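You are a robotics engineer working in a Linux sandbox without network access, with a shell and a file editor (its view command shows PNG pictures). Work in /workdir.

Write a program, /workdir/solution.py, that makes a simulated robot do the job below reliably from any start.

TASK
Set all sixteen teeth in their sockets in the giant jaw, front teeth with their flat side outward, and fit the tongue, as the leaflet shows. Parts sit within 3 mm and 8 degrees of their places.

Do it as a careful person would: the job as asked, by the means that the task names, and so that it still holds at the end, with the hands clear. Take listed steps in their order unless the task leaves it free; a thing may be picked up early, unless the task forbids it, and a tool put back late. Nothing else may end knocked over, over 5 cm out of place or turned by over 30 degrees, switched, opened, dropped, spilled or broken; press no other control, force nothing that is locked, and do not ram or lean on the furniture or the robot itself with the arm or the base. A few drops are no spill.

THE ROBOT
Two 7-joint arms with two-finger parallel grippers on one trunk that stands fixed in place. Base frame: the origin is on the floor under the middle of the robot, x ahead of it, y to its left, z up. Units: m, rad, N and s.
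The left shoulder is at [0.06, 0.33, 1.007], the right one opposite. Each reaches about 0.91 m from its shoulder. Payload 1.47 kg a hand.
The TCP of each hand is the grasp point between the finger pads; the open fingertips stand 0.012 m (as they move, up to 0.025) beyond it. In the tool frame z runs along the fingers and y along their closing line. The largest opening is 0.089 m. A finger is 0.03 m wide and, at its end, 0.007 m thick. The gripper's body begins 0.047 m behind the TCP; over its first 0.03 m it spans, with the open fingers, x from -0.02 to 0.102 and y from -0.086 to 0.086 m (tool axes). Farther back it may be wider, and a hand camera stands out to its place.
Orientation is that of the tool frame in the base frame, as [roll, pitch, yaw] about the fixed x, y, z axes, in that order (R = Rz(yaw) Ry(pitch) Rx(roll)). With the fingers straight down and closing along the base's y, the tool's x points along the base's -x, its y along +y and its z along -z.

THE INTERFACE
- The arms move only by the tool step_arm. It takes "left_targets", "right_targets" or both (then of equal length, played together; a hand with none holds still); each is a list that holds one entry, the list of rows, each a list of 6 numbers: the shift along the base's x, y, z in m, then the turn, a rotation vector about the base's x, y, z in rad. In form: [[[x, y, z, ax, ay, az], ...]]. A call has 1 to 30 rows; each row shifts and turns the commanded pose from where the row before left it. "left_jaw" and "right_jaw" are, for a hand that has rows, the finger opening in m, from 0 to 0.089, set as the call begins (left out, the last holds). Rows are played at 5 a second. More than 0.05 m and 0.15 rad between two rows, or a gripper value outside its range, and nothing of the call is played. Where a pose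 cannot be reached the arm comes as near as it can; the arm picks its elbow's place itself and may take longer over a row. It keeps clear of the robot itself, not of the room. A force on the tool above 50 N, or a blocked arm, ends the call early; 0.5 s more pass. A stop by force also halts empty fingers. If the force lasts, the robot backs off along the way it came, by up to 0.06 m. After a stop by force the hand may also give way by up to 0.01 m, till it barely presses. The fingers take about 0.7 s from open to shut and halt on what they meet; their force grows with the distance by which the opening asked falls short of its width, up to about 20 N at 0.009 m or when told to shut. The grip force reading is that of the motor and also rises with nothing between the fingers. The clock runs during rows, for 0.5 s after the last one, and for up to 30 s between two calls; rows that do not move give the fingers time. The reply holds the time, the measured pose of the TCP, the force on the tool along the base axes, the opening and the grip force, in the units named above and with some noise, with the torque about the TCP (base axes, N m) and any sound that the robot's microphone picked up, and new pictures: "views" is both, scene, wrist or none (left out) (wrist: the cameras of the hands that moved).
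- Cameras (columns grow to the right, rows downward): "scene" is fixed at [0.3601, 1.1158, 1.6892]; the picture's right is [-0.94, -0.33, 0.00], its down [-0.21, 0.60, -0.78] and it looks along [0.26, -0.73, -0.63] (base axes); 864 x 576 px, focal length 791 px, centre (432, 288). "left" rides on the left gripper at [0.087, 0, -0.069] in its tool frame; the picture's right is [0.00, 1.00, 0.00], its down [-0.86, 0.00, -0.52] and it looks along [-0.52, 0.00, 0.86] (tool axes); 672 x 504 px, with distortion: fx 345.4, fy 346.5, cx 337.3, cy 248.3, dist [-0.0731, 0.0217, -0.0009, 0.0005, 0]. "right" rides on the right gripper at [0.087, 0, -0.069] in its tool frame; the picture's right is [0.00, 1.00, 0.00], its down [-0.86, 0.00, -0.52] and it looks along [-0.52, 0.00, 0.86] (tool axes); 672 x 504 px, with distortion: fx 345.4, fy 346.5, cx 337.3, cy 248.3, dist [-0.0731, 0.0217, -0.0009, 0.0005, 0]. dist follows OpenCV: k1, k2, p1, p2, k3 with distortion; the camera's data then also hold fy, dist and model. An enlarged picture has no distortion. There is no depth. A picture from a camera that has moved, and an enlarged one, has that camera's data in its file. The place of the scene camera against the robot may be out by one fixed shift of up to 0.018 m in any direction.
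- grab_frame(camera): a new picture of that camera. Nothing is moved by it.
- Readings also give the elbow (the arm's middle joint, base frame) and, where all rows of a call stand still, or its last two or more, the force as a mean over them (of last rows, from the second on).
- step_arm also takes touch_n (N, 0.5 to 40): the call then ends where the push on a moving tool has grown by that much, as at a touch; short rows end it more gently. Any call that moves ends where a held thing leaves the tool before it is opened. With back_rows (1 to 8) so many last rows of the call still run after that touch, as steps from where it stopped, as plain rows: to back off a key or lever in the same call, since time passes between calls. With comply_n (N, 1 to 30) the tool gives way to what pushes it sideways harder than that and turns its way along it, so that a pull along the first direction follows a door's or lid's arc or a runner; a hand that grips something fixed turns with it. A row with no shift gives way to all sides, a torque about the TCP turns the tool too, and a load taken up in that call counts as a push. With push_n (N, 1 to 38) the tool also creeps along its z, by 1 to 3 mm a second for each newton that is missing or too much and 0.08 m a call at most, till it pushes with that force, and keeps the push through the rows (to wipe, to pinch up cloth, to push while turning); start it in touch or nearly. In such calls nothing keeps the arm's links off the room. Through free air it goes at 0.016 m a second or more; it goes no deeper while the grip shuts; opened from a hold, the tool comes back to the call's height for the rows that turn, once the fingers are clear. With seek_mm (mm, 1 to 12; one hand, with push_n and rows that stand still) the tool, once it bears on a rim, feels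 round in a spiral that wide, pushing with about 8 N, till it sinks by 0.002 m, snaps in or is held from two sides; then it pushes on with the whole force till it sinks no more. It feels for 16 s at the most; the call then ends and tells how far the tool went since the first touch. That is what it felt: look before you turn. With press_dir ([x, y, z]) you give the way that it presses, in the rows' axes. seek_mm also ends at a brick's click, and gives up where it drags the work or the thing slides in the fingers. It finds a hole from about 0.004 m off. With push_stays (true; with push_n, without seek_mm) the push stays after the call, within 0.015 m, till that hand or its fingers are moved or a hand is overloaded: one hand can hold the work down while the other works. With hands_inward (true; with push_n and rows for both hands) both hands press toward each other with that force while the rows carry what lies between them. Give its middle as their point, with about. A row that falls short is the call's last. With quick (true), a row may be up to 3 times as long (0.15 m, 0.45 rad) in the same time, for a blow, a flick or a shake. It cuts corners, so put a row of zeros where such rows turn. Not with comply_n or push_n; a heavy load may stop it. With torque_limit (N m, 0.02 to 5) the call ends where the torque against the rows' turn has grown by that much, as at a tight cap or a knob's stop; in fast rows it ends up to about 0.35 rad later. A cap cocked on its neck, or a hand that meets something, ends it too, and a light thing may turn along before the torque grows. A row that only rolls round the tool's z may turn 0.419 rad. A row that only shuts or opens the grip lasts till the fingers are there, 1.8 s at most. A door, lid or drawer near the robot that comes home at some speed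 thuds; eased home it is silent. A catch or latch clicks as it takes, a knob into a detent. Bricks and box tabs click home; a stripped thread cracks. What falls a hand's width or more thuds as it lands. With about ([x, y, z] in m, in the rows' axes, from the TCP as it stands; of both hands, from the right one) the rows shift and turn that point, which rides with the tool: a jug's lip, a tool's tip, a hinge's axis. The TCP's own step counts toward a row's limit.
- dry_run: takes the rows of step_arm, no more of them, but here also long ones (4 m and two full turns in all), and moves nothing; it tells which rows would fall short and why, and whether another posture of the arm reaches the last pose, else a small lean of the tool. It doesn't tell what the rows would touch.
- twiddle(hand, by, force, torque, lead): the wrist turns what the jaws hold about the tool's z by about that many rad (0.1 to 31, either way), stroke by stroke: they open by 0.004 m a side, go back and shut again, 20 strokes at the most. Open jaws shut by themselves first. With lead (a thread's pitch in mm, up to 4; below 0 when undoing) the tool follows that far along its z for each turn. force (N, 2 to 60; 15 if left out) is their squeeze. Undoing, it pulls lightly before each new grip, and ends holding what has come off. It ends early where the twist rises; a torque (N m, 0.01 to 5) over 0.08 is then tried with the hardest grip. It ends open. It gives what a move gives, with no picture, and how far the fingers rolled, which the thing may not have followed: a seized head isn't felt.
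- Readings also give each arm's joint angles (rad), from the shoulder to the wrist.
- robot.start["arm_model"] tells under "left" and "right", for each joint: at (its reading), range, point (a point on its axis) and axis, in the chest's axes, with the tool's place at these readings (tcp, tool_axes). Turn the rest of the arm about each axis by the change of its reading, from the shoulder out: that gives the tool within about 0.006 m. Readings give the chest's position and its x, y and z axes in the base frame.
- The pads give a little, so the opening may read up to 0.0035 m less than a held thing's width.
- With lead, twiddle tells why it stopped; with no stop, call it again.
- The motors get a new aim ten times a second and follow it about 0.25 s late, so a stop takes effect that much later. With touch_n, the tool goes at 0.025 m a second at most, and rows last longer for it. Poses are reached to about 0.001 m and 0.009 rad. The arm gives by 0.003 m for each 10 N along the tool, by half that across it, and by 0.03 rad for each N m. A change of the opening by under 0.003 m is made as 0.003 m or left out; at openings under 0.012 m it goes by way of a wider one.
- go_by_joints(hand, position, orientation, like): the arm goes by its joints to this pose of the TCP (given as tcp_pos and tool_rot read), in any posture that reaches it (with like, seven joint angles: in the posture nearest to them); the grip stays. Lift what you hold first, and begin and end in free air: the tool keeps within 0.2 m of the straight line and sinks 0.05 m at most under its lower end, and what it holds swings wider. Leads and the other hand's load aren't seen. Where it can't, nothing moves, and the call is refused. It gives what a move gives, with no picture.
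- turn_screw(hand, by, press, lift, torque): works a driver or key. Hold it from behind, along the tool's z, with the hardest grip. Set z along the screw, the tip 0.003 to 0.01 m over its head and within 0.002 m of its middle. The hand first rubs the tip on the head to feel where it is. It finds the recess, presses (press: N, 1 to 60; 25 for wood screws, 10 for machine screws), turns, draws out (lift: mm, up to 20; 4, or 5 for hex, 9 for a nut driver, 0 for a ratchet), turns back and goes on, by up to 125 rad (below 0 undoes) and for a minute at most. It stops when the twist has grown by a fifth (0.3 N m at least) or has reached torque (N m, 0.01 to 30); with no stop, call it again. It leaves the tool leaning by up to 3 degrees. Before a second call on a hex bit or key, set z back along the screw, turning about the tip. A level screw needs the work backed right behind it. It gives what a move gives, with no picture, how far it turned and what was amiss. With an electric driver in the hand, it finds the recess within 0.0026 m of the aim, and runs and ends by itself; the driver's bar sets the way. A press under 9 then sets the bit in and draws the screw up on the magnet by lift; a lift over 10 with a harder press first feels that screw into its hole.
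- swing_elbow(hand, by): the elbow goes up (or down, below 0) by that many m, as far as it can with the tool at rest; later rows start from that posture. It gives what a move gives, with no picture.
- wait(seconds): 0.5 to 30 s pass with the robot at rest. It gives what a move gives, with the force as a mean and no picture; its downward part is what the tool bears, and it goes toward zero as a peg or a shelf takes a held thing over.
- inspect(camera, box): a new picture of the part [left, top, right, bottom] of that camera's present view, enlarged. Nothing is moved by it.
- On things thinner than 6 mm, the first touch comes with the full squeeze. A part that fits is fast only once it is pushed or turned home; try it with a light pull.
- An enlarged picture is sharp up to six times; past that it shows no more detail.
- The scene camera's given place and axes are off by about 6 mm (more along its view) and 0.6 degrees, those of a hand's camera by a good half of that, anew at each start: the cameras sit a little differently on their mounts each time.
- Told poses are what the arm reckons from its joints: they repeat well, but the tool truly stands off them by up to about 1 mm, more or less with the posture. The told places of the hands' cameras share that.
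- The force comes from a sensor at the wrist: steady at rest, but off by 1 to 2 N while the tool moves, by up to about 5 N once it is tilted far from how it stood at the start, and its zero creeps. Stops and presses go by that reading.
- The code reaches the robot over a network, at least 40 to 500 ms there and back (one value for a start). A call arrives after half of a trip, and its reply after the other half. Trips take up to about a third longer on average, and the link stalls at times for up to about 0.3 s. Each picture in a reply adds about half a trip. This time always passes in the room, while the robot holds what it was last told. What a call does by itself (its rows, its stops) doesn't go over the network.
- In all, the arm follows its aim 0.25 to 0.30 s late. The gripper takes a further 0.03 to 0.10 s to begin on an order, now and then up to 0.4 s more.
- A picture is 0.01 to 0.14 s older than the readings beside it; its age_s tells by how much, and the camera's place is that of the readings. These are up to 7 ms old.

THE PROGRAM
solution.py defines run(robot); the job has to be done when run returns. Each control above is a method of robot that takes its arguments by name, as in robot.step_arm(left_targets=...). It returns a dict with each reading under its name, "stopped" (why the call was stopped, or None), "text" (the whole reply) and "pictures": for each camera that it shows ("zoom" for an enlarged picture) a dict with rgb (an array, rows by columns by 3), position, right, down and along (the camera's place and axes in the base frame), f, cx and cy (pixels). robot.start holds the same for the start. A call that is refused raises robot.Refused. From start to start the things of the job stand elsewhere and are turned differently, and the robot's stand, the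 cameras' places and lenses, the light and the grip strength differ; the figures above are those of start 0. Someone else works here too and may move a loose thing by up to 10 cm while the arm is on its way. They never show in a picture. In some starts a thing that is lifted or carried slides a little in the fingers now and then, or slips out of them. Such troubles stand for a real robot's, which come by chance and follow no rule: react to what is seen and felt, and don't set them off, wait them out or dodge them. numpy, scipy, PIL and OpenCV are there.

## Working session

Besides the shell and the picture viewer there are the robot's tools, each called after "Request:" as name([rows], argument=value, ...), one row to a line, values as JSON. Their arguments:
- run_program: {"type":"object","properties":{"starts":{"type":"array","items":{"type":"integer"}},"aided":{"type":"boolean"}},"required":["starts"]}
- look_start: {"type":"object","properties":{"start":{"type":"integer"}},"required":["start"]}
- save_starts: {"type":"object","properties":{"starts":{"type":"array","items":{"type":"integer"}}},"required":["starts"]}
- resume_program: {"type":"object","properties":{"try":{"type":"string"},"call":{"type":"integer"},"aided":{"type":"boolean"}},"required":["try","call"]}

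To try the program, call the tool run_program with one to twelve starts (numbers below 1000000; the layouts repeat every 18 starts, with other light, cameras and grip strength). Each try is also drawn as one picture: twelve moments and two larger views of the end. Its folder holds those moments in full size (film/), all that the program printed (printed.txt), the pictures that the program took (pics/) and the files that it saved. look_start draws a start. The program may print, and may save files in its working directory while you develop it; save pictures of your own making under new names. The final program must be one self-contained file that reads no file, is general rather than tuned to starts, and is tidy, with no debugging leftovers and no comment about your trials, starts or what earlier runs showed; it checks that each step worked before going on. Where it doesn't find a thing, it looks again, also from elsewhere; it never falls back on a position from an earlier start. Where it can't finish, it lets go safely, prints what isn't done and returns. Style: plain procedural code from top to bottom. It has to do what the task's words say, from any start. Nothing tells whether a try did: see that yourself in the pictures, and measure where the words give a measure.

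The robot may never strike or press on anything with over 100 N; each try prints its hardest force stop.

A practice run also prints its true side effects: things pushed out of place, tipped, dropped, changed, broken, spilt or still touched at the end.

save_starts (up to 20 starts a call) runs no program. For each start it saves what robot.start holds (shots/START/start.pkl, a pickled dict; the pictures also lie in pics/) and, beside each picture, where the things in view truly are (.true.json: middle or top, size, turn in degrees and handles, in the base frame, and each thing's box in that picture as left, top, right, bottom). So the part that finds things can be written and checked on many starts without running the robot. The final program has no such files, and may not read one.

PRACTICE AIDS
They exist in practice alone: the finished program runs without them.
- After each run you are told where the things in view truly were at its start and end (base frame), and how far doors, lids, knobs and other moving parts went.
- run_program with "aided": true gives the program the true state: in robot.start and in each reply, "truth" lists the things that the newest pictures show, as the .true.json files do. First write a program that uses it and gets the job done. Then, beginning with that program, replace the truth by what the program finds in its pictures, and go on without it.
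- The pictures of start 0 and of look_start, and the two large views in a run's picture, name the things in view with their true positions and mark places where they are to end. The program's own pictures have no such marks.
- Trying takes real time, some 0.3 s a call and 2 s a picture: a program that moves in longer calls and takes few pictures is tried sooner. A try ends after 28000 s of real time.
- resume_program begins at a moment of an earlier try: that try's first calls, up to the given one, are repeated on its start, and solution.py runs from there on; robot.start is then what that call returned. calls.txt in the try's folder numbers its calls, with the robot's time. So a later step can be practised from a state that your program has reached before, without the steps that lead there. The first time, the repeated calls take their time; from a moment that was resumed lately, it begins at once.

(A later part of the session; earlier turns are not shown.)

```bash
cd /workdir; ls; ls dev; cat dev/p1.py
```

```text
dev
pics
runs
shots
solution.py
start0
v
P.pkl
W.pkl
__pycache__
ba1.py
ba2.pkl
ba2.py
ba3.py
ba4.py
base.py
cal10.pkl
cal10.py
cal12.pkl
cal16.pkl
cal9.pkl
core.py
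crowns.pkl
geo.py
meas1.py
meas2.py
meas3.py
mont.py
p1.py
shape1.py
sheet.py
t1.py
t2.py
t3.py
truth.pkl
"""Sets the sixteen teeth and the tongue into the giant teaching jaw.

The hand cameras sweep the table and are calibrated on the jaw. Every part is located by fitting its
outline in several pictures. A planner picks a grip that is free and within reach both where the part
is and where it goes, by way of an empty tray hole or the table where one grip will not do.
Poses are 4 x 4 matrices; model sizes are in mm, all else in m and rad.
"""
import cv2
import numpy as np
from scipy import ndimage
from scipy.spatial.transform import Rotation

MM, DEG = 1e-3, np.pi / 180
TABLE = 0.74
inv, norm = np.linalg.inv, np.linalg.norm
cv2.setNumThreads(1)


# ---------------------------------------------------------------- geometry

def frame(turn=(0, 0, 0), at=(0, 0, 0)):
    """Pose(s) from rotation vector(s) and position(s)."""
    turn, at = np.asarray(turn, float), np.asarray(at, float)
    T = np.zeros(np.broadcast_shapes(turn.shape[:-1], at.shape[:-1]) + (4, 4))
    T[..., :3, :3] = Rotation.from_rotvec(turn.reshape(-1, 3)).as_matrix().reshape(turn.shape + (3,))
    T[..., :3, 3], T[..., 3, 3] = at, 1
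    return T


def carry(T, points):
    return np.asarray(points) @ np.swapaxes(T[..., :3, :3], -1, -2) + T[..., None, :3, 3]


def raised(T, height):
    return frame(at=[0, 0, height]) @ T


def turn_of(T):
    return Rotation.from_matrix(T[..., :3, :3]).as_rotvec()


def grid(*axes):
    return np.stack(np.meshgrid(*axes, indexing='ij'), -1).reshape(-1, len(axes))


def box(xs, ys, zs):
    return grid(xs, ys, zs) * MM


def ring(z, half, front, back, power, taper, count=24):
    """A level superellipse that is wider toward +y by the taper."""
    angle = np.arange(count) * 2 * np.pi / count
    u, w = (np.sign(c) * abs(c) ** (2 / power) for c in (np.cos(angle), np.sin(angle)))
    return np.c_[half * u * (1 + taper * w), (front - back + (front + back) * w) / 2, np.full(count, z)] * MM


def loft(*rings):
    return np.vstack([ring(*r) for r in rings])


# ---------------------------------------------------------------- colours

def whiteness(c):
    return (1.7 * c.min(-1) - 0.7 * c.max(-1)) / 120


def darkness(c):
    return -np.log(c.max(-1) + 10)


def redness(c):
    return np.log((c[..., 0] + 5) / (c[..., 1] + 5))


def coolness(c):
    return np.log((c[..., 1] + c[..., 2] + 20) / (2 * c[..., 0] + 20))


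def likeness(c):
    """For rows of colours that start inside a thing: falls as the colour changes."""
    c = np.log(c + 10)
    return -1.5 * norm(c - c[..., :3, :].mean(-2, keepdims=True), axis=-1)


OTHER, WOOD, PALE, RED, BLUE, TEAL, UNSEEN = range(7)


def colour_classes(rgb):
    r, g, b = np.moveaxis(rgb, -1, 0)
    top, low = np.maximum(np.maximum(r, g), b), np.minimum(np.minimum(r, g), b)
    return np.select([(low > 0.74 * top) & (top > 80),
                      (r > 1.3 * g) & (b > 0.88 * g) & (r > 45),
                      (r > 1.14 * g) & (r < 1.42 * g) & (g > 1.3 * b) & (g < 1.75 * b) & (r > 45),
                      (b > 1.5 * r) & (b > 1.25 * g) & (b > 40),
                      (g > 1.5 * r) & (b < 1.25 * g) & (g > 35)],
                     [PALE, RED, WOOD, BLUE, TEAL], OTHER).astype(np.uint8)


def white_balance(views):
    """Gains that give the table its standard colour."""
    r, g, b = np.vstack([v['rgb'][::4, ::4].reshape(-1, 3) for v in views]).T + 1.0
    wood = (r > g) & (r < 1.6 * g) & (g > 1.2 * b) & (r > 50)
    if wood.sum() < 500:
        return np.ones(3, np.float32)
    return np.float32([1.235 / np.median((r / g)[wood]), 1, np.median((g / b)[wood]) / 1.47])


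# ---------------------------------------------------------------- the kit
# A part's origin is the tip of its root; z runs up to the crown and y points out of the mouth.
# A pinch is (axis, middle, width) of a place where the fingers can hold it.

KINDS = {
    'incisor': dict(
        crown=loft((25.9, 5.5, 7.2, 7.2, 3, .19), (27, 5.9, 7.4, 7.4, 3, .2), (29.6, 6.7, 8.3, 8.3, 3, .24),
                   (33.3, 7.6, 8.7, 8.4, 3, .23), (38.9, 8.2, 8.2, 7.7, 3, .25), (42, 8.9, 7.2, 3.3, 3, .07),
                   (47, 9.05, 5.7, 1.2, 3, .06), (50.6, 8.85, 5.1, .6, 3, .05), (53.8, 7.9, 4.5, -2.4, 3, .05)),
        root=loft((0, 1.8, 3, 3, 4, .25), (1.5, 2.6, 4.1, 4.1, 4, .25), (26, 5.05, 6.5, 6.5, 4, .25)),
        rim=ring(0, 5.3, 6.64, 6.64, 5, .26), ends=1,
        pinches=[(1, (0, .1, 33), 17.1), (1, (0, .2, 36), 16.8), (0, (0, 3, 45), 18.1), (2, (0, 2, 27), 53.8)]),
    'canine': dict(
        crown=loft((26.2, 7.1, 9.5, 9.5, 2.5, .2), (27, 7.5, 9.85, 9.5, 2.5, .2), (30, 8.4, 10.7, 10.7, 2.5, .18),
                   (34, 9.7, 11.3, 11.2, 2.5, .17), (39.8, 10.7, 11.3, 10.7, 2.5, .15), (44, 10.8, 10.4, 9.1, 2.5, .12),
                   (48, 10.3, 9.3, 6.7, 2.5, .1), (53.8, 6.8, 7.6, 2.3, 2.5, .1), (58.8, 1.9, 5.9, -2.8, 2.5, .1)),
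        root=loft((0, 2.6, 4.3, 4.3, 4, .23), (1.5, 3.6, 5.6, 5.6, 4, .23), (26, 6.8, 8.9, 8.9, 4, .23)),
        rim=ring(0, 6.96, 9, 9, 5, .23), ends=1,
        pinches=[(1, (0, .1, 36), 22.4), (1, (0, .3, 39), 22), (0, (0, 2.5, 42), 21.8), (2, (0, 3.5, 29.4), 58.8)]),
    'premolar': dict(
        crown=loft((25.8, 7.1, 10.6, 10.6, 2.5, 0), (27.4, 9.2, 11.1, 11.1, 2.5, 0), (31.8, 10.6, 12.7, 12.7, 2.5, 0),
                   (34, 10.85, 12.8, 12.8, 2.5, 0), (39.5, 11.1, 12.75, 12.75, 2.5, 0), (43.6, 10.6, 12, 12, 2.6, 0),
                   (44.9, 8.9, 11.7, 11.7, 2.8, 0), (47.1, 4.9, 10.4, 10.4, 3.2, 0), (49.6, .1, 8.9, 8.9, 3.7, 0)),
        root=loft((0, 2.7, 4.9, 4.9, 4, 0), (1.5, 3.7, 6.2, 6.2, 4, 0), (26, 6.8, 9.9, 9.9, 4, 0)),
        rim=ring(0, 7.2, 10.16, 10.16, 4.7, 0), ends=2,
        pinches=[(1, (0, 0, 36), 25.6), (1, (0, 0, 39), 25.5), (0, (0, 0, 39), 22.2), (2, (0, 0, 24.8), 49.6)]),
    'molar': dict(
        crown=loft((25.9, 13.7, 11, 11, 3.15, 0), (27.3, 14.7, 12.7, 12.7, 3.15, 0), (31.5, 16.2, 14.7, 14.7, 3.15, 0),
                   (34.1, 16.7, 14.8, 14.8, 3.15, 0), (39, 16.9, 14.7, 14.7, 3.15, 0), (42.4, 16.3, 13.8, 13.8, 3.2, 0),
                   (44.6, 14.6, 12.4, 12.4, 4.3, 0), (47.4, 10.7, 9.8, 9.8, 9.5, 0)),
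        root=loft((0, 8.7, 5.4, 5.4, 4, 0), (1.5, 9.8, 6.7, 6.7, 4, 0), (26, 13.5, 10.6, 10.6, 4, 0)),
        rim=ring(0, 13.7, 10.75, 10.75, 4.8, 0), ends=2,
        pinches=[(1, (0, 0, 35), 29.6), (1, (0, 0, 38), 29.5), (0, (0, 0, 37), 33.8), (2, (0, 0, 23.7), 47.4)]),
    'tongue': dict(
        crown=loft(*[(z, a, f, f, 2.8, -.1) for z, a, f in ((18.5, 12.6, 25), (20, 17.3, 35), (24, 22.5, 43.2),
                     (28, 23.7, 46.1), (32, 23.4, 45.2), (36, 21.8, 41.4), (38.5, 18, 32.8), (40, 5, 12))]),
        root=loft((0, 6.5, 17, 17, 12, 0), (19, 8.2, 19.5, 19.5, 12, 0)),
        rim=ring(0, 7.74, 18.23, 18.23, 12, 0), ends=1,
        pinches=[(0, (0, -6, 30), 47.6), (0, (0, -2, 31), 47.4)]),
}
for name, kind in KINDS.items():
    kind['feature'] = redness if name == 'tongue' else whiteness
    kind['middle'] = (kind['crown'].min(0) + kind['crown'].max(0)) / 2
TEETH = list(KINDS)[:4]

# The jaw's frame lies on the table under its middle, with x toward its back.
ARCH = [('incisor', -80.5, 9.1, 14.2), ('incisor', -72.5, 25.5, 36.5), ('canine', -57.8, 40.1, 52.1),
        ('premolar', -38.3, 52.4, 62.3), ('premolar', -16.7, 62, 69.4), ('molar', 11.6, 70.7, 76.1),
        ('molar', 46.6, 77.2, 82.1), ('molar', 81.3, 80.2, 88.2)]
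SOCKETS = [dict(kind=name, depth=0.025, T=frame([0, 0, (90 - side * out) * DEG], [u * MM, side * v * MM, 0.019]))
           for name, u, v, out in ARCH for side in (1, -1)]
SOCKETS.append(dict(kind='tongue', depth=0.0163, T=frame([0, 0, 90 * DEG], [0.0259, 0, 0.018])))
JAW_BASE = np.vstack([ring(z, *[15.6] * 3, 2, 0) + [u * MM, side * v * MM, 0] for z in (0, 14.2)
                      for u, v in ((-95.1, 49), (-14.2, 97.1), (95.3, 94.5)) for side in (1, -1)])
TRAY_BLOCK = box((-59.2, 59.2), (-109.7, 109.7), (0, 24.7))
TRAY_BODIES = {TEAL: [TRAY_BLOCK], BLUE: [TRAY_BLOCK, box((-59.2, 131.3), (-109.7, 109.7), (0, 4.7))]}
TONGUE_HOLDER = box((90, 118), (-24.5, 24.5), (0, 22))
TRAY_HOLES = grid((-30, 30), (-82.5, -27.5, 27.5, 82.5), (5,)) * MM


def rim_of(socket):
    return carry(raised(socket['T'], socket['depth']), KINDS[socket['kind']]['rim'])


def jaw_solids():
    """Convex pieces that enclose the jaw: base, floor, tongue mount and the gum from socket to socket."""
    posts = []
    for s in SOCKETS[14::-2] + SOCKETS[1:16:2]:
        a, f = KINDS[s['kind']]['rim'].max(0)[:2] / MM
        posts.append(carry(s['T'], loft((25.3, a + 6, f + 3.5, f + 3.5, 5, 0), (15, a + 6, f + 7, f + 7, 5, 0),
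                                        (5, a + 6, f + 10, f + 10, 5, 0))))
    floor = np.vstack(posts) * [1, 1, 0] + [0, 0, 0.018]
    return [JAW_BASE, floor, box((1, 51), (-14.5, 14.5), (0, 37))] + [np.vstack(p) for p in zip(posts, posts[1:])]


JAW_SOLIDS = jaw_solids()

# ---------------------------------------------------------------- the robot's build

SHOULDER = {'left': np.array([0.06, 0.33, 1.007]), 'right': np.array([0.06, -0.33, 1.007])}
CAMERA = np.array([0.087, 0, -0.069])
FINGERS_DOWN = frame([np.pi, 0, 0])


def fingertip(width):
    """How far the fingertips stand beyond the TCP at this opening."""
    return np.sqrt(0.055 ** 2 - (width / 2 - 0.009) ** 2) - 0.03004


def finger_shapes(width):
    tip, gap = fingertip(width) / MM, width / 2 / MM
    shapes = [box((-15.5, 15.5), (gap - .3, gap + 8), (tip + 1.5, tip - 38)),
              box((-9, 9), (gap, gap + 13.5), (tip - 7, tip - 45)),
              np.r_[box((-15, 15), (gap, gap + 22), (tip - 38,)), box((-15, 15), (0, gap + 50), (tip - 72,))]]
    return [s * [1, side, 1] for s in shapes for side in (1, -1)]


# ---------------------------------------------------------------- pictures

def make_view(picture, hand, tool, width, mount, gain):
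    """An undistorted picture with its camera's pose and a mask of what the fingers hide."""
    u, _, vt = np.linalg.svd(np.c_[picture['right'], picture['down'], picture['along']])
    told = frame(at=picture['position'])
    told[:3, :3] = u @ vt
    rgb, f, centre = picture['rgb'], picture['f'], np.array([picture['cx'], picture['cy']]) - 0.5
    if 'dist' in picture:
        raw, even = (np.array([[f, 0, centre[0]], [0, fy, centre[1]], [0, 0, 1]]) for fy in (picture['fy'], f))
        rgb = cv2.undistort(rgb, raw, np.array(picture['dist']), None, even)
    view = dict(rgb=cv2.GaussianBlur(rgb, (0, 0), 0.6), f=f, centre=centre, hand=hand, tool=tool, width=width,
                told=told, gain=gain)
    return mounted(view, mount)


def mounted(view, mount):
    view['T'] = view['told'] @ mount
    view['hidden'] = np.zeros(view['rgb'].shape[:2], np.uint8)
    view['hidden'][int(view['centre'][1] + 0.67 * view['f']):] = 1
    for shape in finger_shapes(view['width']):
        paint(view['hidden'], project(view, carry(view['tool'], shape)))
    return view


def paint(image, points, value=1):
    hull = cv2.convexHull(np.clip(points, -1e4, 1e4).astype(np.float32))
    cv2.fillConvexPoly(image, np.round(hull * 16).astype(np.int32), value, shift=4)


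def project(view, points):
    q = (points - view['T'][:3, 3]) @ view['T'][:3, :3]
    return q[..., :2] / np.maximum(q[..., 2:], 0.01) * view['f'] + view['centre']


def sample(image, uv, outside=0, mode=cv2.INTER_NEAREST):
    uv = uv.astype(np.float32)
    return cv2.remap(image, uv[..., 0], uv[..., 1], mode, borderValue=outside)


def classes(view):
    if 'classes' not in view:
        view['classes'] = colour_classes(view['rgb'] * view['gain'])
    return np.where(view['hidden'], np.uint8(UNSEEN), view['classes'])


def edges(view, body, feature, reach, count=32):
    """Looks for the outline of a convex body within reach of where it is expected.

    One row per visible outline point: the point, the normal of the plane through the camera and the edge found,
    the point's distance from that plane, and 1 if there was an edge at all.
    """
    uv, eye, axes = project(view, body), view['T'][:3, 3], view['T'][:3, :3]
    if (uv.max(0) < 0).any() or (uv.min(0) > view['hidden'].shape[::-1]).any():
        return np.zeros((0, 8))
    a = cv2.convexHull(uv.astype(np.float32), returnPoints=False)[:, 0]
    b = np.r_[a[1:], a[0]]
    side = uv[b] - uv[a]
    length = np.hypot(*side.T) + 1e-9
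    run = np.cumsum(length)
    along = (np.arange(count) + 0.5) / count * run[-1]
    k = np.searchsorted(run, along)
    points = body[b[k]] + (body[a[k]] - body[b[k]]) * ((run[k] - along) / length[k])[:, None]
    pixel, out = project(view, points), side[k, ::-1] * [1, -1] / length[k, None]
    span = max(reach * view['f'] / max((points[0] - eye) @ axes[:, 2], 0.03), 1.5)
    offset = np.arange(-12, 13) * (span + 1) / 12
    lag = max(1, int(round(11 / (span + 1))))
    probes = pixel[:, None] + out[:, None] * offset[:, None]
    seen = sample(view['hidden'], probes, 1).max(1) == 0
    profile = feature(sample(view['rgb'], probes, 0, cv2.INTER_LINEAR) * view['gain'])
    drop, offset = profile[:, :-2 * lag] - profile[:, 2 * lag:], offset[lag:-lag]
    best = (drop * np.exp(-0.5 * (offset / span) ** 2)).argmax(1)[:, None]
    step = np.take_along_axis(drop, best, 1)
    weight = np.maximum(drop - step / 2, 0) * (abs(np.arange(len(offset)) - best) <= lag + 1) + 1e-9
    edge = pixel + out * (weight @ offset / weight.sum(1))[:, None]
    normal = np.c_[out, -((edge - view['centre']) * out).sum(1) / view['f']] @ axes.T
    normal /= norm(normal, axis=1)[:, None] + 1e-12
    return np.c_[points, normal, ((eye - points) * normal).sum(1), step > 0.12][seen]


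def outlines(views, T, shapes, reach):
    return np.vstack([np.zeros((0, 8))] + [edges(v, carry(T, body), feature, reach, count)
                                           for v in views for body, feature, count in shapes])


def motion_rows(found, pivot):
    """How a small turn about the pivot and a small shift close each gap."""
    return np.c_[np.cross(found[:, :3] - pivot, found[:, 3:6]), found[:, 3:6]]


def robust_step(rows, gaps, valid, scale, spread, pull):
    """Least squares that disregards stray edges; the answer keeps near `pull` within about `spread`."""
    step = np.zeros(len(spread))
    for wide in (3, 1.5, 1):
        weight = valid / (1 + ((gaps - rows @ step) / (wide * scale)) ** 2) ** 2 / (0.4 * MM) ** 2
        step = np.linalg.solve(rows.T * weight @ rows + np.diag(spread ** -2.), rows.T @ (weight * gaps)
                               + pull / spread ** 2)
    return step


def agreement(found, slack=0.6 * MM):
    """Share of the visible outline that lies on an edge."""
    return (found[:, 7] / (1 + (found[:, 6] / slack) ** 2)).sum() / max(len(found), 12)


def fit(views, T, shapes, reaches, spread, pivot=(0, 0, 0)):
< truncated lines 347-622 >
...d tilt."""
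    points, tilt = np.vstack(bodies_of(part)), tilt_of(part['T']) / DEG
    sunk = TABLE - points[:, 2].min()
    afloat = (points[:, 2] - TABLE - on_map(surface, points)).min()
    odd = min(tilt, abs(tilt - 80) + 3, 180 - tilt + (6 if part['kind'] == 'molar' else 15))
    return 0.02 * np.clip(max(sunk, afloat) / MM - 2.5, 0, 10) + 0.005 * min(odd, 18)


def identify(views, middle, names, surface, also=()):
    """The part of one of these kinds that shows best near the point, or None."""
    colour, radius = (RED, 0.06) if names == ['tongue'] else (PALE, 0.028)
    found = np.vstack([np.zeros((0, 8))] + [blob_edges(v, middle, colour, KINDS[names[0]]['feature'], radius)
                                            for v in views])
    starts = sum((guesses(name, found, middle, 5) for name in names), []) if found[:, 7].sum() >= 15 else []
    starts = [g[1:] for g in sorted(starts, key=lambda g: g[0])[:7]] + [(p['kind'], p['T']) for p in also]
    fits = sorted((refine(views, name, T) for name, T in starts), key=lambda p: -p['score'])
    for part in fits[:3]:
        if tilt_of(part['T']) < 20 * DEG:
            fits.append(refine(views, part['kind'], tilted(part, 0), (.1, .1, 20, 10, 10, 10)))
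        elif abs(tilt_of(part['T']) - 85 * DEG) < 45 * DEG and colour == PALE:
            fits.append(refine(views, part['kind'], tilted(part, 80 * DEG), (4, 4, 20, 10, 10, 10), with_root=True))
    for part in fits:
        part['score'] -= awkwardness(part, surface)
    return max(fits, key=lambda p: p['score'], default=None)


def facing(views, point, count=8):
    """The views that show this point, the nearest first."""
    shown = [v for v in views if not sample(v['hidden'], project(v, point[None, None]), 1).any()]
    return sorted(shown, key=lambda v: norm(v['T'][:3, 3] - point))[:count]


def without(views, parts):
    """The same views with these parts masked out."""
    masked = [dict(v, hidden=v['hidden'].copy()) for v in views]
    for v in masked:
        for part in parts:
            paint(v['hidden'], project(v, bodies_of(part)[0]))
    return masked


def overlap(a, b):
    return norm(middle_of(a) - middle_of(b)) < (0.04 if a['kind'] == b['kind'] == 'tongue' else 0.012)


def find_parts(views, surface, table, seated):
    """All parts but the seated ones; of each kind no more than the kit has, the surest first."""
    parts = []
    for names, colour, size in ((TEETH, PALE, 0.06), (['tongue'], RED, 0.125)):
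        for middle in blob_middles(views, colour, surface, table, size)[:36]:
            if all(norm(middle - middle_of(p)) > (0.04 if p['kind'] == 'tongue' and colour == RED else 0.014)
                   for p in parts + seated):
                part = identify(facing(views, middle), middle, names, surface)
                if part and part['score'] > 0.45 and not any(overlap(part, p) for p in parts + seated):
                    parts.append(part)
    return sorted(parts, key=lambda p: -p['score'])


def find_holes(views, trays, parts):
    """The empty holes of the trays, each with the kind of tooth that it takes and how that stands in it."""
    holes = []
    for colour, tray in trays.items():
        for at in TRAY_HOLES:
            centre, shapes = carry(tray, [at])[0], []
            for name in TEETH:
                for turn in (90, -90)[:3 - KINDS[name]['ends']]:
                    hole = dict(kind=name, T=frame([0, 0, turn * DEG], at), depth=0.0197, on=colour)
                    _, found = fit(facing(views, centre, 4), tray, [(rim_of(hole), darkness, 20)], (1.5, 1.5),
                                   (.01, .01, .01, 1, 1, .01))
                    shapes.append((agreement(found) + 0.03 * (turn > 0), hole))
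            standing = [p for p in parts if norm(p['T'][:3, 3] - centre) < 0.012 and tilt_of(p['T']) < 20 * DEG]
            best, hole = max(shapes, key=lambda s: s[0])
            if standing:
                turn = 90 if (inv(tray) @ standing[0]['T'])[0, 1] < 0 else -90
                holes.append(dict(hole, kind=standing[0]['kind'], T=frame([0, 0, turn * DEG], at)))
            elif best > 0.5:
                holes.append(hole)
    return holes


# ---------------------------------------------------------------- planning a grip

MARGINS = (1, 2, 3, 5)                    # mm of room round the fingers
MARGIN_COSTS = (np.inf, 1.5, 0.7, 0.3)    # what it costs not to have that much
SLACK = 0.004                             # each finger opens this far from the part
CRUISE = TABLE + 0.15                     # height of the TCP on its way
PALM = np.vstack([box((-20, 20, 60, 85, 103), (-45, -22, 0, 22, 45), (-47, -90)),
                  box((-60, -30, 0, 35), (-60, -30, 0, 30, 60), (-78, -110))]
                 + [ring(z, 52, 52, 52, 2, 0, 8) for z in (-140, -190, -250, -300)])


def grip_table(kind):
    """Every way to pinch a kind of part: tool poses in the part's frame, widths, costs and pinch numbers."""
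    poses, widths, costs, numbers = [], [], [], []
    for number, (axis, middle, width) in enumerate(kind['pinches']):
        lean, side, across, deep = grid(np.arange(48) * 7.5 * DEG, (0, 1), (-11, -8, -4, 0, 4, 8, 11), (3.5, 5.5, 8, 12)).T
        closing = frame([[0, 0, np.pi / 2], [0, 0, 0], [np.pi / 2, 0, 0]][axis], np.array(middle) * MM)
        poses.append(closing @ FINGERS_DOWN @ frame(np.outer(lean, [0, 1, 0])) @ frame(np.outer(side, [0, 0, np.pi]))
                     @ frame(at=np.c_[-across * MM, 0 * deep, deep * MM - fingertip(width * MM)]))
        edge = np.minimum(deep, 15 - abs(across))
        widths.append(np.full(len(lean), width * MM))
        costs.append(0.1 * np.maximum(8 - edge, 0) ** 2 + 0.02 * abs(across) + (0, 0.2, 0.8, 3)[number])
        numbers.append(np.full(len(lean), number))
    return dict(zip(('T', 'width', 'cost', 'pinch'), map(np.concatenate, (poses, widths, costs, numbers))))


GRIPS = {name: grip_table(kind) for name, kind in KINDS.items()}


def finger_points(width):
    """Points on all that the fingers sweep between holding this width and letting go."""
    tip, shut = fingertip(width) / MM, width / 2 / MM
    wide = shut + SLACK / MM
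    half = np.vstack([box((-15, -11, -7, 0, 7, 11, 15), (shut,), tip - np.array([0, 4, 8, 14, 22, 32])),
                      box((-15, -7, 0, 7, 15), (wide + 1.5, wide + 7), tip - np.array([0, 8, 18])),
                      box((-8, 0, 8), (wide + 12,), tip - np.array([8, 18, 30]))]
                     + [box((-15, 0, 15), (wide + out,), (tip - back,)) for out, back in ((22, 40), (32, 56), (50, 72))])
    return np.vstack([half, half * [1, -1, 1]])


def densely(body):
    """A lofted body with more rings, 1.5 mm apart."""
    rings = body.reshape(-1, 24, 3)
    at = np.interp(np.arange(rings[0, 0, 2], rings[-1, 0, 2] + 1.5 * MM, 1.5 * MM), rings[:, 0, 2], np.arange(len(rings)))
    low = np.minimum(at.astype(int), len(rings) - 2)
    return (rings[low] + (rings[low + 1] - rings[low]) * (at - low)[:, None, None]).reshape(-1, 3)


def ceilings(job, moving):
    """Height maps with 1 mm cells, in 0.1 mm: how high a point must be to keep each margin from all but one part."""
    height = cv2.resize((job.clutter * 1e4).astype(np.int16), None, fx=4, fy=4, interpolation=cv2.INTER_NEAREST)
    solids = fixed_solids(job.jaw, job.trays) + [carry(p['T'], densely(KINDS[p['kind']][piece]))
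                                                 for p in job.parts if p is not moving for piece in ('crown', 'root')]
    slices = [(z[z <= level].max(), solid[z > level - 1.5]) for solid in solids for z in [(solid[:, 2] - TABLE) / MM]
              for level in np.unique(np.ceil(z / 1.5)) * 1.5]
    kit = np.zeros_like(height)
    for top, points in sorted(slices, key=lambda s: s[0]):
        paint(kit, (points[:, 1::-1] - [MAP_Y[0], MAP_X[0]]) / MM, int(top * 10))
    height = np.maximum(height, kit)
    return [cv2.dilate(height, cv2.getStructuringElement(cv2.MORPH_ELLIPSE, (2 * m - 1,) * 2)) + np.int16(8 * m)
            for m in MARGINS]


def touching(ceiling_maps, points):
    """For each map, whether any point of each set of points lies under it."""
    rows, columns = ceiling_maps[0].shape
    cell = (np.clip((points[..., 0] - MAP_X[0]) / MM + 0.5, 0, rows - 1).astype(np.int32) * columns
            + np.clip((points[..., 1] - MAP_Y[0]) / MM + 0.5, 0, columns - 1).astype(np.int32))
    return [((points[..., 2] - TABLE) * 1e4 < ceiling.take(cell)).any(-1) for ceiling in ceiling_maps]


def stretch(hand, T):
    """How far the arm has to reach for this tool pose; it is straight at 0.649."""
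    to_shoulder = SHOULDER[hand] - T[..., :3, 3] + 0.247 * T[..., :3, 2]
    along = (to_shoulder * T[..., :3, 2]).sum(-1)
    return np.hypot(along, np.sqrt(np.maximum((to_shoulder ** 2).sum(-1) - along ** 2, 0)) - 0.076)


def bearing(hand, point):
    return np.arctan2(point[..., 1] - SHOULDER[hand][1], point[..., 0] - SHOULDER[hand][0])


def wrapped(angle):
    return (angle + np.pi) % (2 * np.pi) - np.pi


def swing_of(T):
    """The tool's turn about its own axis, as the azimuth that its x axis has once it is tipped upright."""
    return np.arctan2(T[..., 1, 0] + T[..., 0, 1], T[..., 0, 0] - T[..., 1, 1])


def above(T):
    T = T.copy()
    T[..., 2, 3] = np.maximum(T[..., 2, 3], CRUISE)
    return T


def grip_costs(ceiling_maps, grips, T):
    """For each hand and grip, the cost of holding a part that stands at T; infinite where that cannot be."""
    tool = T @ grips['T']
    lean, roll = np.pi - tilt_of(tool), np.arcsin(np.clip(abs(tool[:, 2, 1]), 0, 1))
    cost = np.full((2, len(tool)), np.inf)
    for row, hand in zip(cost, SHOULDER):
        reach = np.maximum(stretch(hand, tool), stretch(hand, above(tool)))
        wrist = abs(wrapped(swing_of(tool) - bearing(hand, tool[:, :3, 3] - 0.2 * tool[:, :3, 2])))
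        able = (lean < 68 * DEG) & (roll < 50 * DEG) & (reach < 0.636) & (wrist < 155 * DEG)
        row[able] = ((lean / (45 * DEG)) ** 3 + 0.3 * lean + (roll / (20 * DEG)) ** 2 + (wrist / (140 * DEG)) ** 4
                     + np.maximum(reach - 0.6, 0) / 0.04)[able]
    for width in np.unique(grips['width']):
        some = np.flatnonzero(np.isfinite(cost).any(0) & (grips['width'] == width))
        tight = touching(ceiling_maps, carry(tool[some], finger_points(width)))
        cost[:, some] += np.select(tight, MARGIN_COSTS, 0)
        cost[:, some[touching(ceiling_maps[-1:], carry(tool[some], PALM) - [0, 0, 0.004])[0]]] = np.inf
    return cost.astype(np.float32)


def anchor(job, stop):
    """Pose of the thing that a place belongs to."""
    return job.jaw if stop['on'] == 'jaw' else job.trays.get(stop['on'], np.eye(4))


def seat_of(job, stop):
    return anchor(job, stop) @ stop['T']


def is_free(job, T, moving):
    """Whether no other loose part stands in or lies over this seat."""
    mouth = carry(T, [[0, 0, 0.032]])[0]
    return all(p is moving or p['socket'] is not None or norm(np.vstack(bodies_of(p)) - mouth, axis=1).min() > 0.019
               for p in job.parts)


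def seat_stops(job, part, seats, lifts, cost):
    """Places to let go of the part in these holes, at the bottom or a little above it."""
    return [dict(seat, T=seat['T'] @ frame([0, 0, end * np.pi]), lift=lift * MM, cost=cost + (lift / 6) ** 1.5)
            for seat in seats if seat['kind'] == part['kind'] and is_free(job, seat_of(job, seat), part)
            for end in range(KINDS[part['kind']]['ends']) for lift in lifts]


def socket_stops(job, part):
    """The arch is filled from the middle outward, so that each tooth meets one neighbour only."""
    filled = {p['socket'] for p in job.parts}
    empty = [dict(s, on='jaw', socket=i) for i, s in enumerate(SOCKETS) if i not in filled and s['kind'] == part['kind']]
    next_up = [s for s in empty if not any(e['socket'] == s['socket'] - 2 for e in empty)]
    return seat_stops(job, part, next_up, (0, 4, 8, 11), 0)


def table_stops(job, part, ceiling_maps):
    """Ways to lay the part down at a few open spots of the table."""
    room = ndimage.distance_transform_edt(ceiling_maps[0][::4, ::4] < 20) * CELL
    inland = ndimage.distance_transform_edt(job.table) * CELL
    points = grid(MAP_X, MAP_Y).reshape(room.shape + (2,))
    far = np.min([norm(points - shoulder[:2], axis=-1) for shoulder in SHOULDER.values()], 0)
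    merit = np.minimum(room, 0.055) + np.minimum(inland, 0.06) - 0.4 * np.maximum(far - 0.68, 0)
    merit[(room < 0.02) | (inland < 0.036) | (far > 0.85)] = -1
    kind, stops = KINDS[part['kind']], []
    body = np.vstack([kind['crown'], kind['root']])
    rests = [np.eye(4)] if part['kind'] == 'tongue' else [frame([81 * DEG, 0, 0]) @ frame([0, 0, roll * np.pi / 2])
                                                           for roll in range(4 // kind['ends'])]
    for _ in range(4):
        spot = np.unravel_index(merit.argmax(), merit.shape)
        for rest, turn in [(rest, turn) for rest in rests for turn in range(0, 360, 30) if merit[spot] > -1]:
            T = frame([0, 0, turn * DEG]) @ rest
            laid = carry(T, body)
            T = frame(at=[*(points[spot] - laid.mean(0)[:2]), TABLE - laid[:, 2].min()]) @ T
            if not touching(ceiling_maps[-1:], carry(T, body * [1.3, 1.3, 1])[None] * [1, 1, 0] + [0, 0, TABLE + 0.006])[0][0]:
                stops.append(dict(on='table', T=T, lift=0.0005, cost=7 + 30 * (0.115 - merit[spot])))
        merit[norm(points - points[spot], axis=-1) < 0.2] = -1
    return stops


def costs_to_go(job, part, ceiling_maps, grips, start, stages):
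    """Plans backward from the sockets. Adds tray holes, then the table, till there is a good way from the start.

    Returns the stops, each with the cost of finishing the job from there, and their costs for each hand and grip.
    """
    table, stops, costs, wanted = GRIPS[part['kind']], [], [], []
    for stage in range(3):
        new = (socket_stops(job, part) if stage == 0 else seat_stops(job, part, job.holes, (0, 5), 4) if stage == 1
               else table_stops(job, part, ceiling_maps))
        for stop in new:
            T = seat_of(job, stop)
            costs.append(grip_costs(ceiling_maps, table, raised(T, stop['lift'])))
            wanted.append(costs[-1] if grips is table else grip_costs(ceiling_maps, grips, raised(T, stop['lift'])))
            stops.append(dict(stop, rest=0 if stage == 0 else np.inf))
        for _ in range(stage + 1):
            onward = np.min([np.full((2, len(table['T'])), np.inf)]
                            + [c + s['cost'] + s['rest'] for s, c in zip(stops, costs) if np.isfinite(s['rest'])], 0)
            for stop, cost in zip(stops, costs):
                if stop['on'] != 'jaw':
                    stop['rest'] = (cost + onward + table['cost']).min()
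        totals = [start + c + s['cost'] + min(s['rest'], stages) for s, c in zip(stops, wanted)]
        if totals and min(t.min() for t in totals) < (7, 16, 0)[stage]:
            break
    return stops, np.array(totals).reshape((len(stops),) + start.shape)
```

```bash
cd /workdir; sed -n 255,470p dev/p1.py
```

```text
    the point's distance from that plane, and 1 if there was an edge at all.
    """
    uv, eye, axes = project(view, body), view['T'][:3, 3], view['T'][:3, :3]
    if (uv.max(0) < 0).any() or (uv.min(0) > view['hidden'].shape[::-1]).any():
        return np.zeros((0, 8))
    a = cv2.convexHull(uv.astype(np.float32), returnPoints=False)[:, 0]
    b = np.r_[a[1:], a[0]]
    side = uv[b] - uv[a]
    length = np.hypot(*side.T) + 1e-9
    run = np.cumsum(length)
    along = (np.arange(count) + 0.5) / count * run[-1]
    k = np.searchsorted(run, along)
    points = body[b[k]] + (body[a[k]] - body[b[k]]) * ((run[k] - along) / length[k])[:, None]
    pixel, out = project(view, points), side[k, ::-1] * [1, -1] / length[k, None]
    span = max(reach * view['f'] / max((points[0] - eye) @ axes[:, 2], 0.03), 1.5)
    offset = np.arange(-12, 13) * (span + 1) / 12
    lag = max(1, int(round(11 / (span + 1))))
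    probes = pixel[:, None] + out[:, None] * offset[:, None]
    seen = sample(view['hidden'], probes, 1).max(1) == 0
    profile = feature(sample(view['rgb'], probes, 0, cv2.INTER_LINEAR) * view['gain'])
    drop, offset = profile[:, :-2 * lag] - profile[:, 2 * lag:], offset[lag:-lag]
    best = (drop * np.exp(-0.5 * (offset / span) ** 2)).argmax(1)[:, None]
    step = np.take_along_axis(drop, best, 1)
    weight = np.maximum(drop - step / 2, 0) * (abs(np.arange(len(offset)) - best) <= lag + 1) + 1e-9
    edge = pixel + out * (weight @ offset / weight.sum(1))[:, None]
    normal = np.c_[out, -((edge - view['centre']) * out).sum(1) / view['f']] @ axes.T
    normal /= norm(normal, axis=1)[:, None] + 1e-12
    return np.c_[points, normal, ((eye - points) * normal).sum(1), step > 0.12][seen]


def outlines(views, T, shapes, reach):
    return np.vstack([np.zeros((0, 8))] + [edges(v, carry(T, body), feature, reach, count)
                                           for v in views for body, feature, count in shapes])


def motion_rows(found, pivot):
    """How a small turn about the pivot and a small shift close each gap."""
    return np.c_[np.cross(found[:, :3] - pivot, found[:, 3:6]), found[:, 3:6]]


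def robust_step(rows, gaps, valid, scale, spread, pull):
    """Least squares that disregards stray edges; the answer keeps near `pull` within about `spread`."""
    step = np.zeros(len(spread))
    for wide in (3, 1.5, 1):
        weight = valid / (1 + ((gaps - rows @ step) / (wide * scale)) ** 2) ** 2 / (0.4 * MM) ** 2
        step = np.linalg.solve(rows.T * weight @ rows + np.diag(spread ** -2.), rows.T @ (weight * gaps)
                               + pull / spread ** 2)
    return step


def agreement(found, slack=0.6 * MM):
    """Share of the visible outline that lies on an edge."""
    return (found[:, 7] / (1 + (found[:, 6] / slack) ** 2)).sum() / max(len(found), 12)


def fit(views, T, shapes, reaches, spread, pivot=(0, 0, 0)):
    """Moves a thing onto its edges. `spread` is how far it may turn and shift, in its own axes."""
    spread, total = np.array(spread) * np.repeat([DEG, MM], 3), np.zeros(6)
    for reach in np.array(reaches) * MM:
        found = outlines(views, T, shapes, reach)
        rows = (motion_rows(found, carry(T, [pivot])[0]).reshape(-1, 3) @ T[:3, :3]).reshape(-1, 6)
        step = robust_step(rows, found[:, 6], found[:, 7], reach / 3, spread, -total)
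        total += step
        T = T @ frame(step[:3], step[3:] + pivot) @ frame(at=-np.array(pivot))
    return T, outlines(views, T, shapes, 1.5 * MM)


# ---------------------------------------------------------------- the table, the jaw and the trays

CELL = 0.004
ON_TABLE = (.01, .01, 20, 50, 50, .01)
LOW_CLUTTER = 0.08
MAP_X, MAP_Y = np.arange(0.40, 1.16, CELL), np.arange(-0.70, 0.90, CELL)


def on_plane(view, image, z, outside, cell=CELL):
    """The image as it falls on the level plane z, on the map's grid (rows along x)."""
    corner = np.array([MAP_X[0], MAP_Y[0], z]) - view['T'][:3, 3]
    lens = np.array([[view['f'], 0, view['centre'][0]], [0, view['f'], view['centre'][1]], [0, 0, 1]])
    to_pixel = lens @ view['T'][:3, :3].T @ np.c_[[0, cell, 0], [cell, 0, 0], corner]
    size = round(len(MAP_Y) * CELL / cell), round(len(MAP_X) * CELL / cell)
    return cv2.warpPerspective(image, to_pixel, size, flags=cv2.INTER_NEAREST | cv2.WARP_INVERSE_MAP,
                               borderValue=outside)


def colour_share(views, z, colour, covers=()):
    """For each cell of the map, the share of views that see this colour there, not counting what covers it."""
    seen = np.array([on_plane(v, classes(v), z, UNSEEN) for v in views])
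    counted = ~np.isin(seen, (UNSEEN,) + covers)
    return ((seen == colour).sum(0) / np.maximum(counted.sum(0), 2)).astype(np.float32)


def places(share, body, turns):
    """The few poses on the table at which the body's footprint best matches a patch of the map."""
    best, turned = np.zeros_like(share), np.zeros_like(share)
    for turn in turns:
        inside = np.zeros((91, 91), np.uint8)
        paint(inside, carry(frame([0, 0, turn]), body)[:, 1::-1] / CELL + 45)
        border = cv2.dilate(inside, np.ones((7, 7), np.uint8)) - inside
        match = cv2.filter2D(share, -1, inside / inside.sum() - border / border.sum(), borderType=cv2.BORDER_CONSTANT)
        turned[match > best] = turn
        best = np.maximum(best, match)
    peaks = np.argwhere((best == ndimage.maximum_filter(best, 41)) & (best > 0.3))
    return [frame([0, 0, turned[i, j]], [MAP_X[i], MAP_Y[j], TABLE]) for i, j in peaks[:6]]


def find_on_table(views, share, body, shapes, turns):
    """Pose of a big flat thing, from a map of its colour, or None."""
    best, pose = 0.35, None
    for T in places(share, body, turns):
        T, _ = fit(views, T, shapes[:1], (12, 10, 6), ON_TABLE)
        T, found = fit(views, T, shapes, (4, 3, 2), ON_TABLE)
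        if agreement(found, 2 * MM) > best:
            best, pose = agreement(found, 2 * MM), T
    return pose


def jaw_shapes(filled):
    shapes = [(JAW_BASE, whiteness, 100)]
    for i, s in enumerate(SOCKETS):
        if i not in filled:
            shapes.append((rim_of(s), darkness, 14))
    return shapes


def find_jaw(views, filled):
    gum = colour_share(views, TABLE + 0.025, RED)
    return find_on_table(views, gum, JAW_SOLIDS[1], jaw_shapes(filled), np.arange(-180, 180, 4) * DEG)


def calibrate(views, jaw, filled):
    """Finds how each camera sits on its mount, together with the jaw's pose. Returns jaw, mounts, agreement."""
    spread = np.r_[np.tile([.4, .4, .4, 3, 3, 4], 2), .01, .01, 20, 50, 50, .15] * np.tile(np.repeat([DEG, MM], 3), 3)
    total, shapes = np.zeros(18), jaw_shapes(filled)
    for reach in np.array([8, 6, 4, 3, 2, 1.5, 1.5]) * MM:
        rows, found = [], []
        for v in views:
            k = 6 * (v['hand'] == 'right')
            found.append(outlines([mounted(v, frame(total[k:k + 3], total[k + 3:k + 6]))], jaw,
                                  shapes[:1] if reach > 5 * MM else shapes, reach))
            rows.append(np.zeros((len(found[-1]), 18)))
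            rows[-1][:, k:k + 6] = -(motion_rows(found[-1], v['T'][:3, 3]).reshape(-1, 3) @ v['T'][:3, :3]).reshape(-1, 6)
            rows[-1][:, 12:] = motion_rows(found[-1], jaw[:3, 3])
        found = np.vstack(found)
        step = robust_step(np.vstack(rows), found[:, 6], found[:, 7] / 40, reach / 2, spread * np.r_[np.ones(17), 6], -total)
        total += step
        jaw = frame(step[12:15], jaw[:3, 3] + step[15:]) @ frame(at=-jaw[:3, 3]) @ jaw
    return jaw, {'left': frame(total[:3], total[3:6]), 'right': frame(total[6:9], total[9:12])}, agreement(found)


def tray_shapes(colour):
    return [(body, coolness, 60) for body in TRAY_BODIES[colour]]


def find_trays(views):
    trays = {colour: find_on_table(views, colour_share(views, TABLE + 0.003, colour, (PALE, RED, OTHER)) ** 3,
                                   bodies[-1], tray_shapes(colour), np.arange(-88, 90, 4) * DEG)
             for colour, bodies in TRAY_BODIES.items()}
    return {colour: T for colour, T in trays.items() if T is not None}


def fixed_solids(jaw, trays):
    solids = [carry(jaw, s) for s in JAW_SOLIDS]
    for colour, T in trays.items():
        solids += [carry(T, s) for s in TRAY_BODIES[colour] + [TONGUE_HOLDER] * (colour == BLUE)]
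    return solids


def find_clutter(views, jaw, trays):
    """Height map of all that is neither table nor kit: the space through which no camera saw either."""
    floors = []
    for v in views:
        seen = classes(v)
        floor = np.where(seen == WOOD, 0, 255).astype(np.uint8)
        for colour, T, body in [(RED, jaw, np.vstack(JAW_SOLIDS))] + [(c, T, TRAY_BODIES[c][0]) for c, T in trays.items()]:
            within = np.zeros_like(floor)
            paint(within, project(v, carry(T, body)))
            floor[(seen == colour) & ((within > 0) | (colour == BLUE))] = int(body[:, 2].max() / MM)
        floors.append(cv2.dilate(floor, np.ones((3, 3), np.uint8)))
    height = np.full((len(MAP_X), len(MAP_Y)), 0.4, np.float32)
    for level in range(180, -1, -6):
        free = np.any([on_plane(v, f, TABLE + level * MM, 255) <= level for v, f in zip(views, floors)], 0)
        height[free] = level * MM
    table = np.zeros(height.shape, np.uint8)
    paint(table, np.argwhere(ndimage.binary_opening(height == 0, iterations=3))[:, ::-1])
    kit = np.zeros_like(table)
    for solid in fixed_solids(jaw, trays):
        paint(kit, (solid[:, 1::-1] - [MAP_Y[0], MAP_X[0]]) / CELL)
    height[(cv2.dilate(kit, np.ones((3, 3), np.uint8)) > 0) | (table == 0)] = 0
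    things, count = ndimage.label(ndimage.binary_opening(height > 0, np.ones((11, 11))))
    pale, clutter = colour_share(views, TABLE, PALE), np.zeros_like(height)
    for k in range(1, count + 1):
        is_leaflet = (pale[things == k] > 0.6).sum() * CELL ** 2 > 0.018
        footprint = ndimage.binary_dilation(things == k, iterations=3)
        clutter[footprint] = np.minimum(height, 1 if is_leaflet else LOW_CLUTTER)[footprint]
    return clutter, table > 0


def surface_map(solids, clutter):
    """Height above the table of the top of the fixed things, on the map's grid."""
    height = np.zeros(clutter.shape, np.float32)
    for solid in sorted(solids, key=lambda s: s[:, 2].max()):
        top = solid[:, 2].max()
        paint(height, (solid[solid[:, 2] > top - 2 * MM, 1::-1] - [MAP_Y[0], MAP_X[0]]) / CELL, top - TABLE)
    return np.maximum(height, clutter)


def on_map(image, points):
    """The map's values under these points."""
    index = np.round((np.asarray(points)[..., :2] - [MAP_X[0], MAP_Y[0]]) / CELL).astype(int)
    return image[np.clip(index[..., 0], 0, len(MAP_X) - 1), np.clip(index[..., 1], 0, len(MAP_Y) - 1)]


# ---------------------------------------------------------------- the teeth and the tongue

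def all_turns():
```

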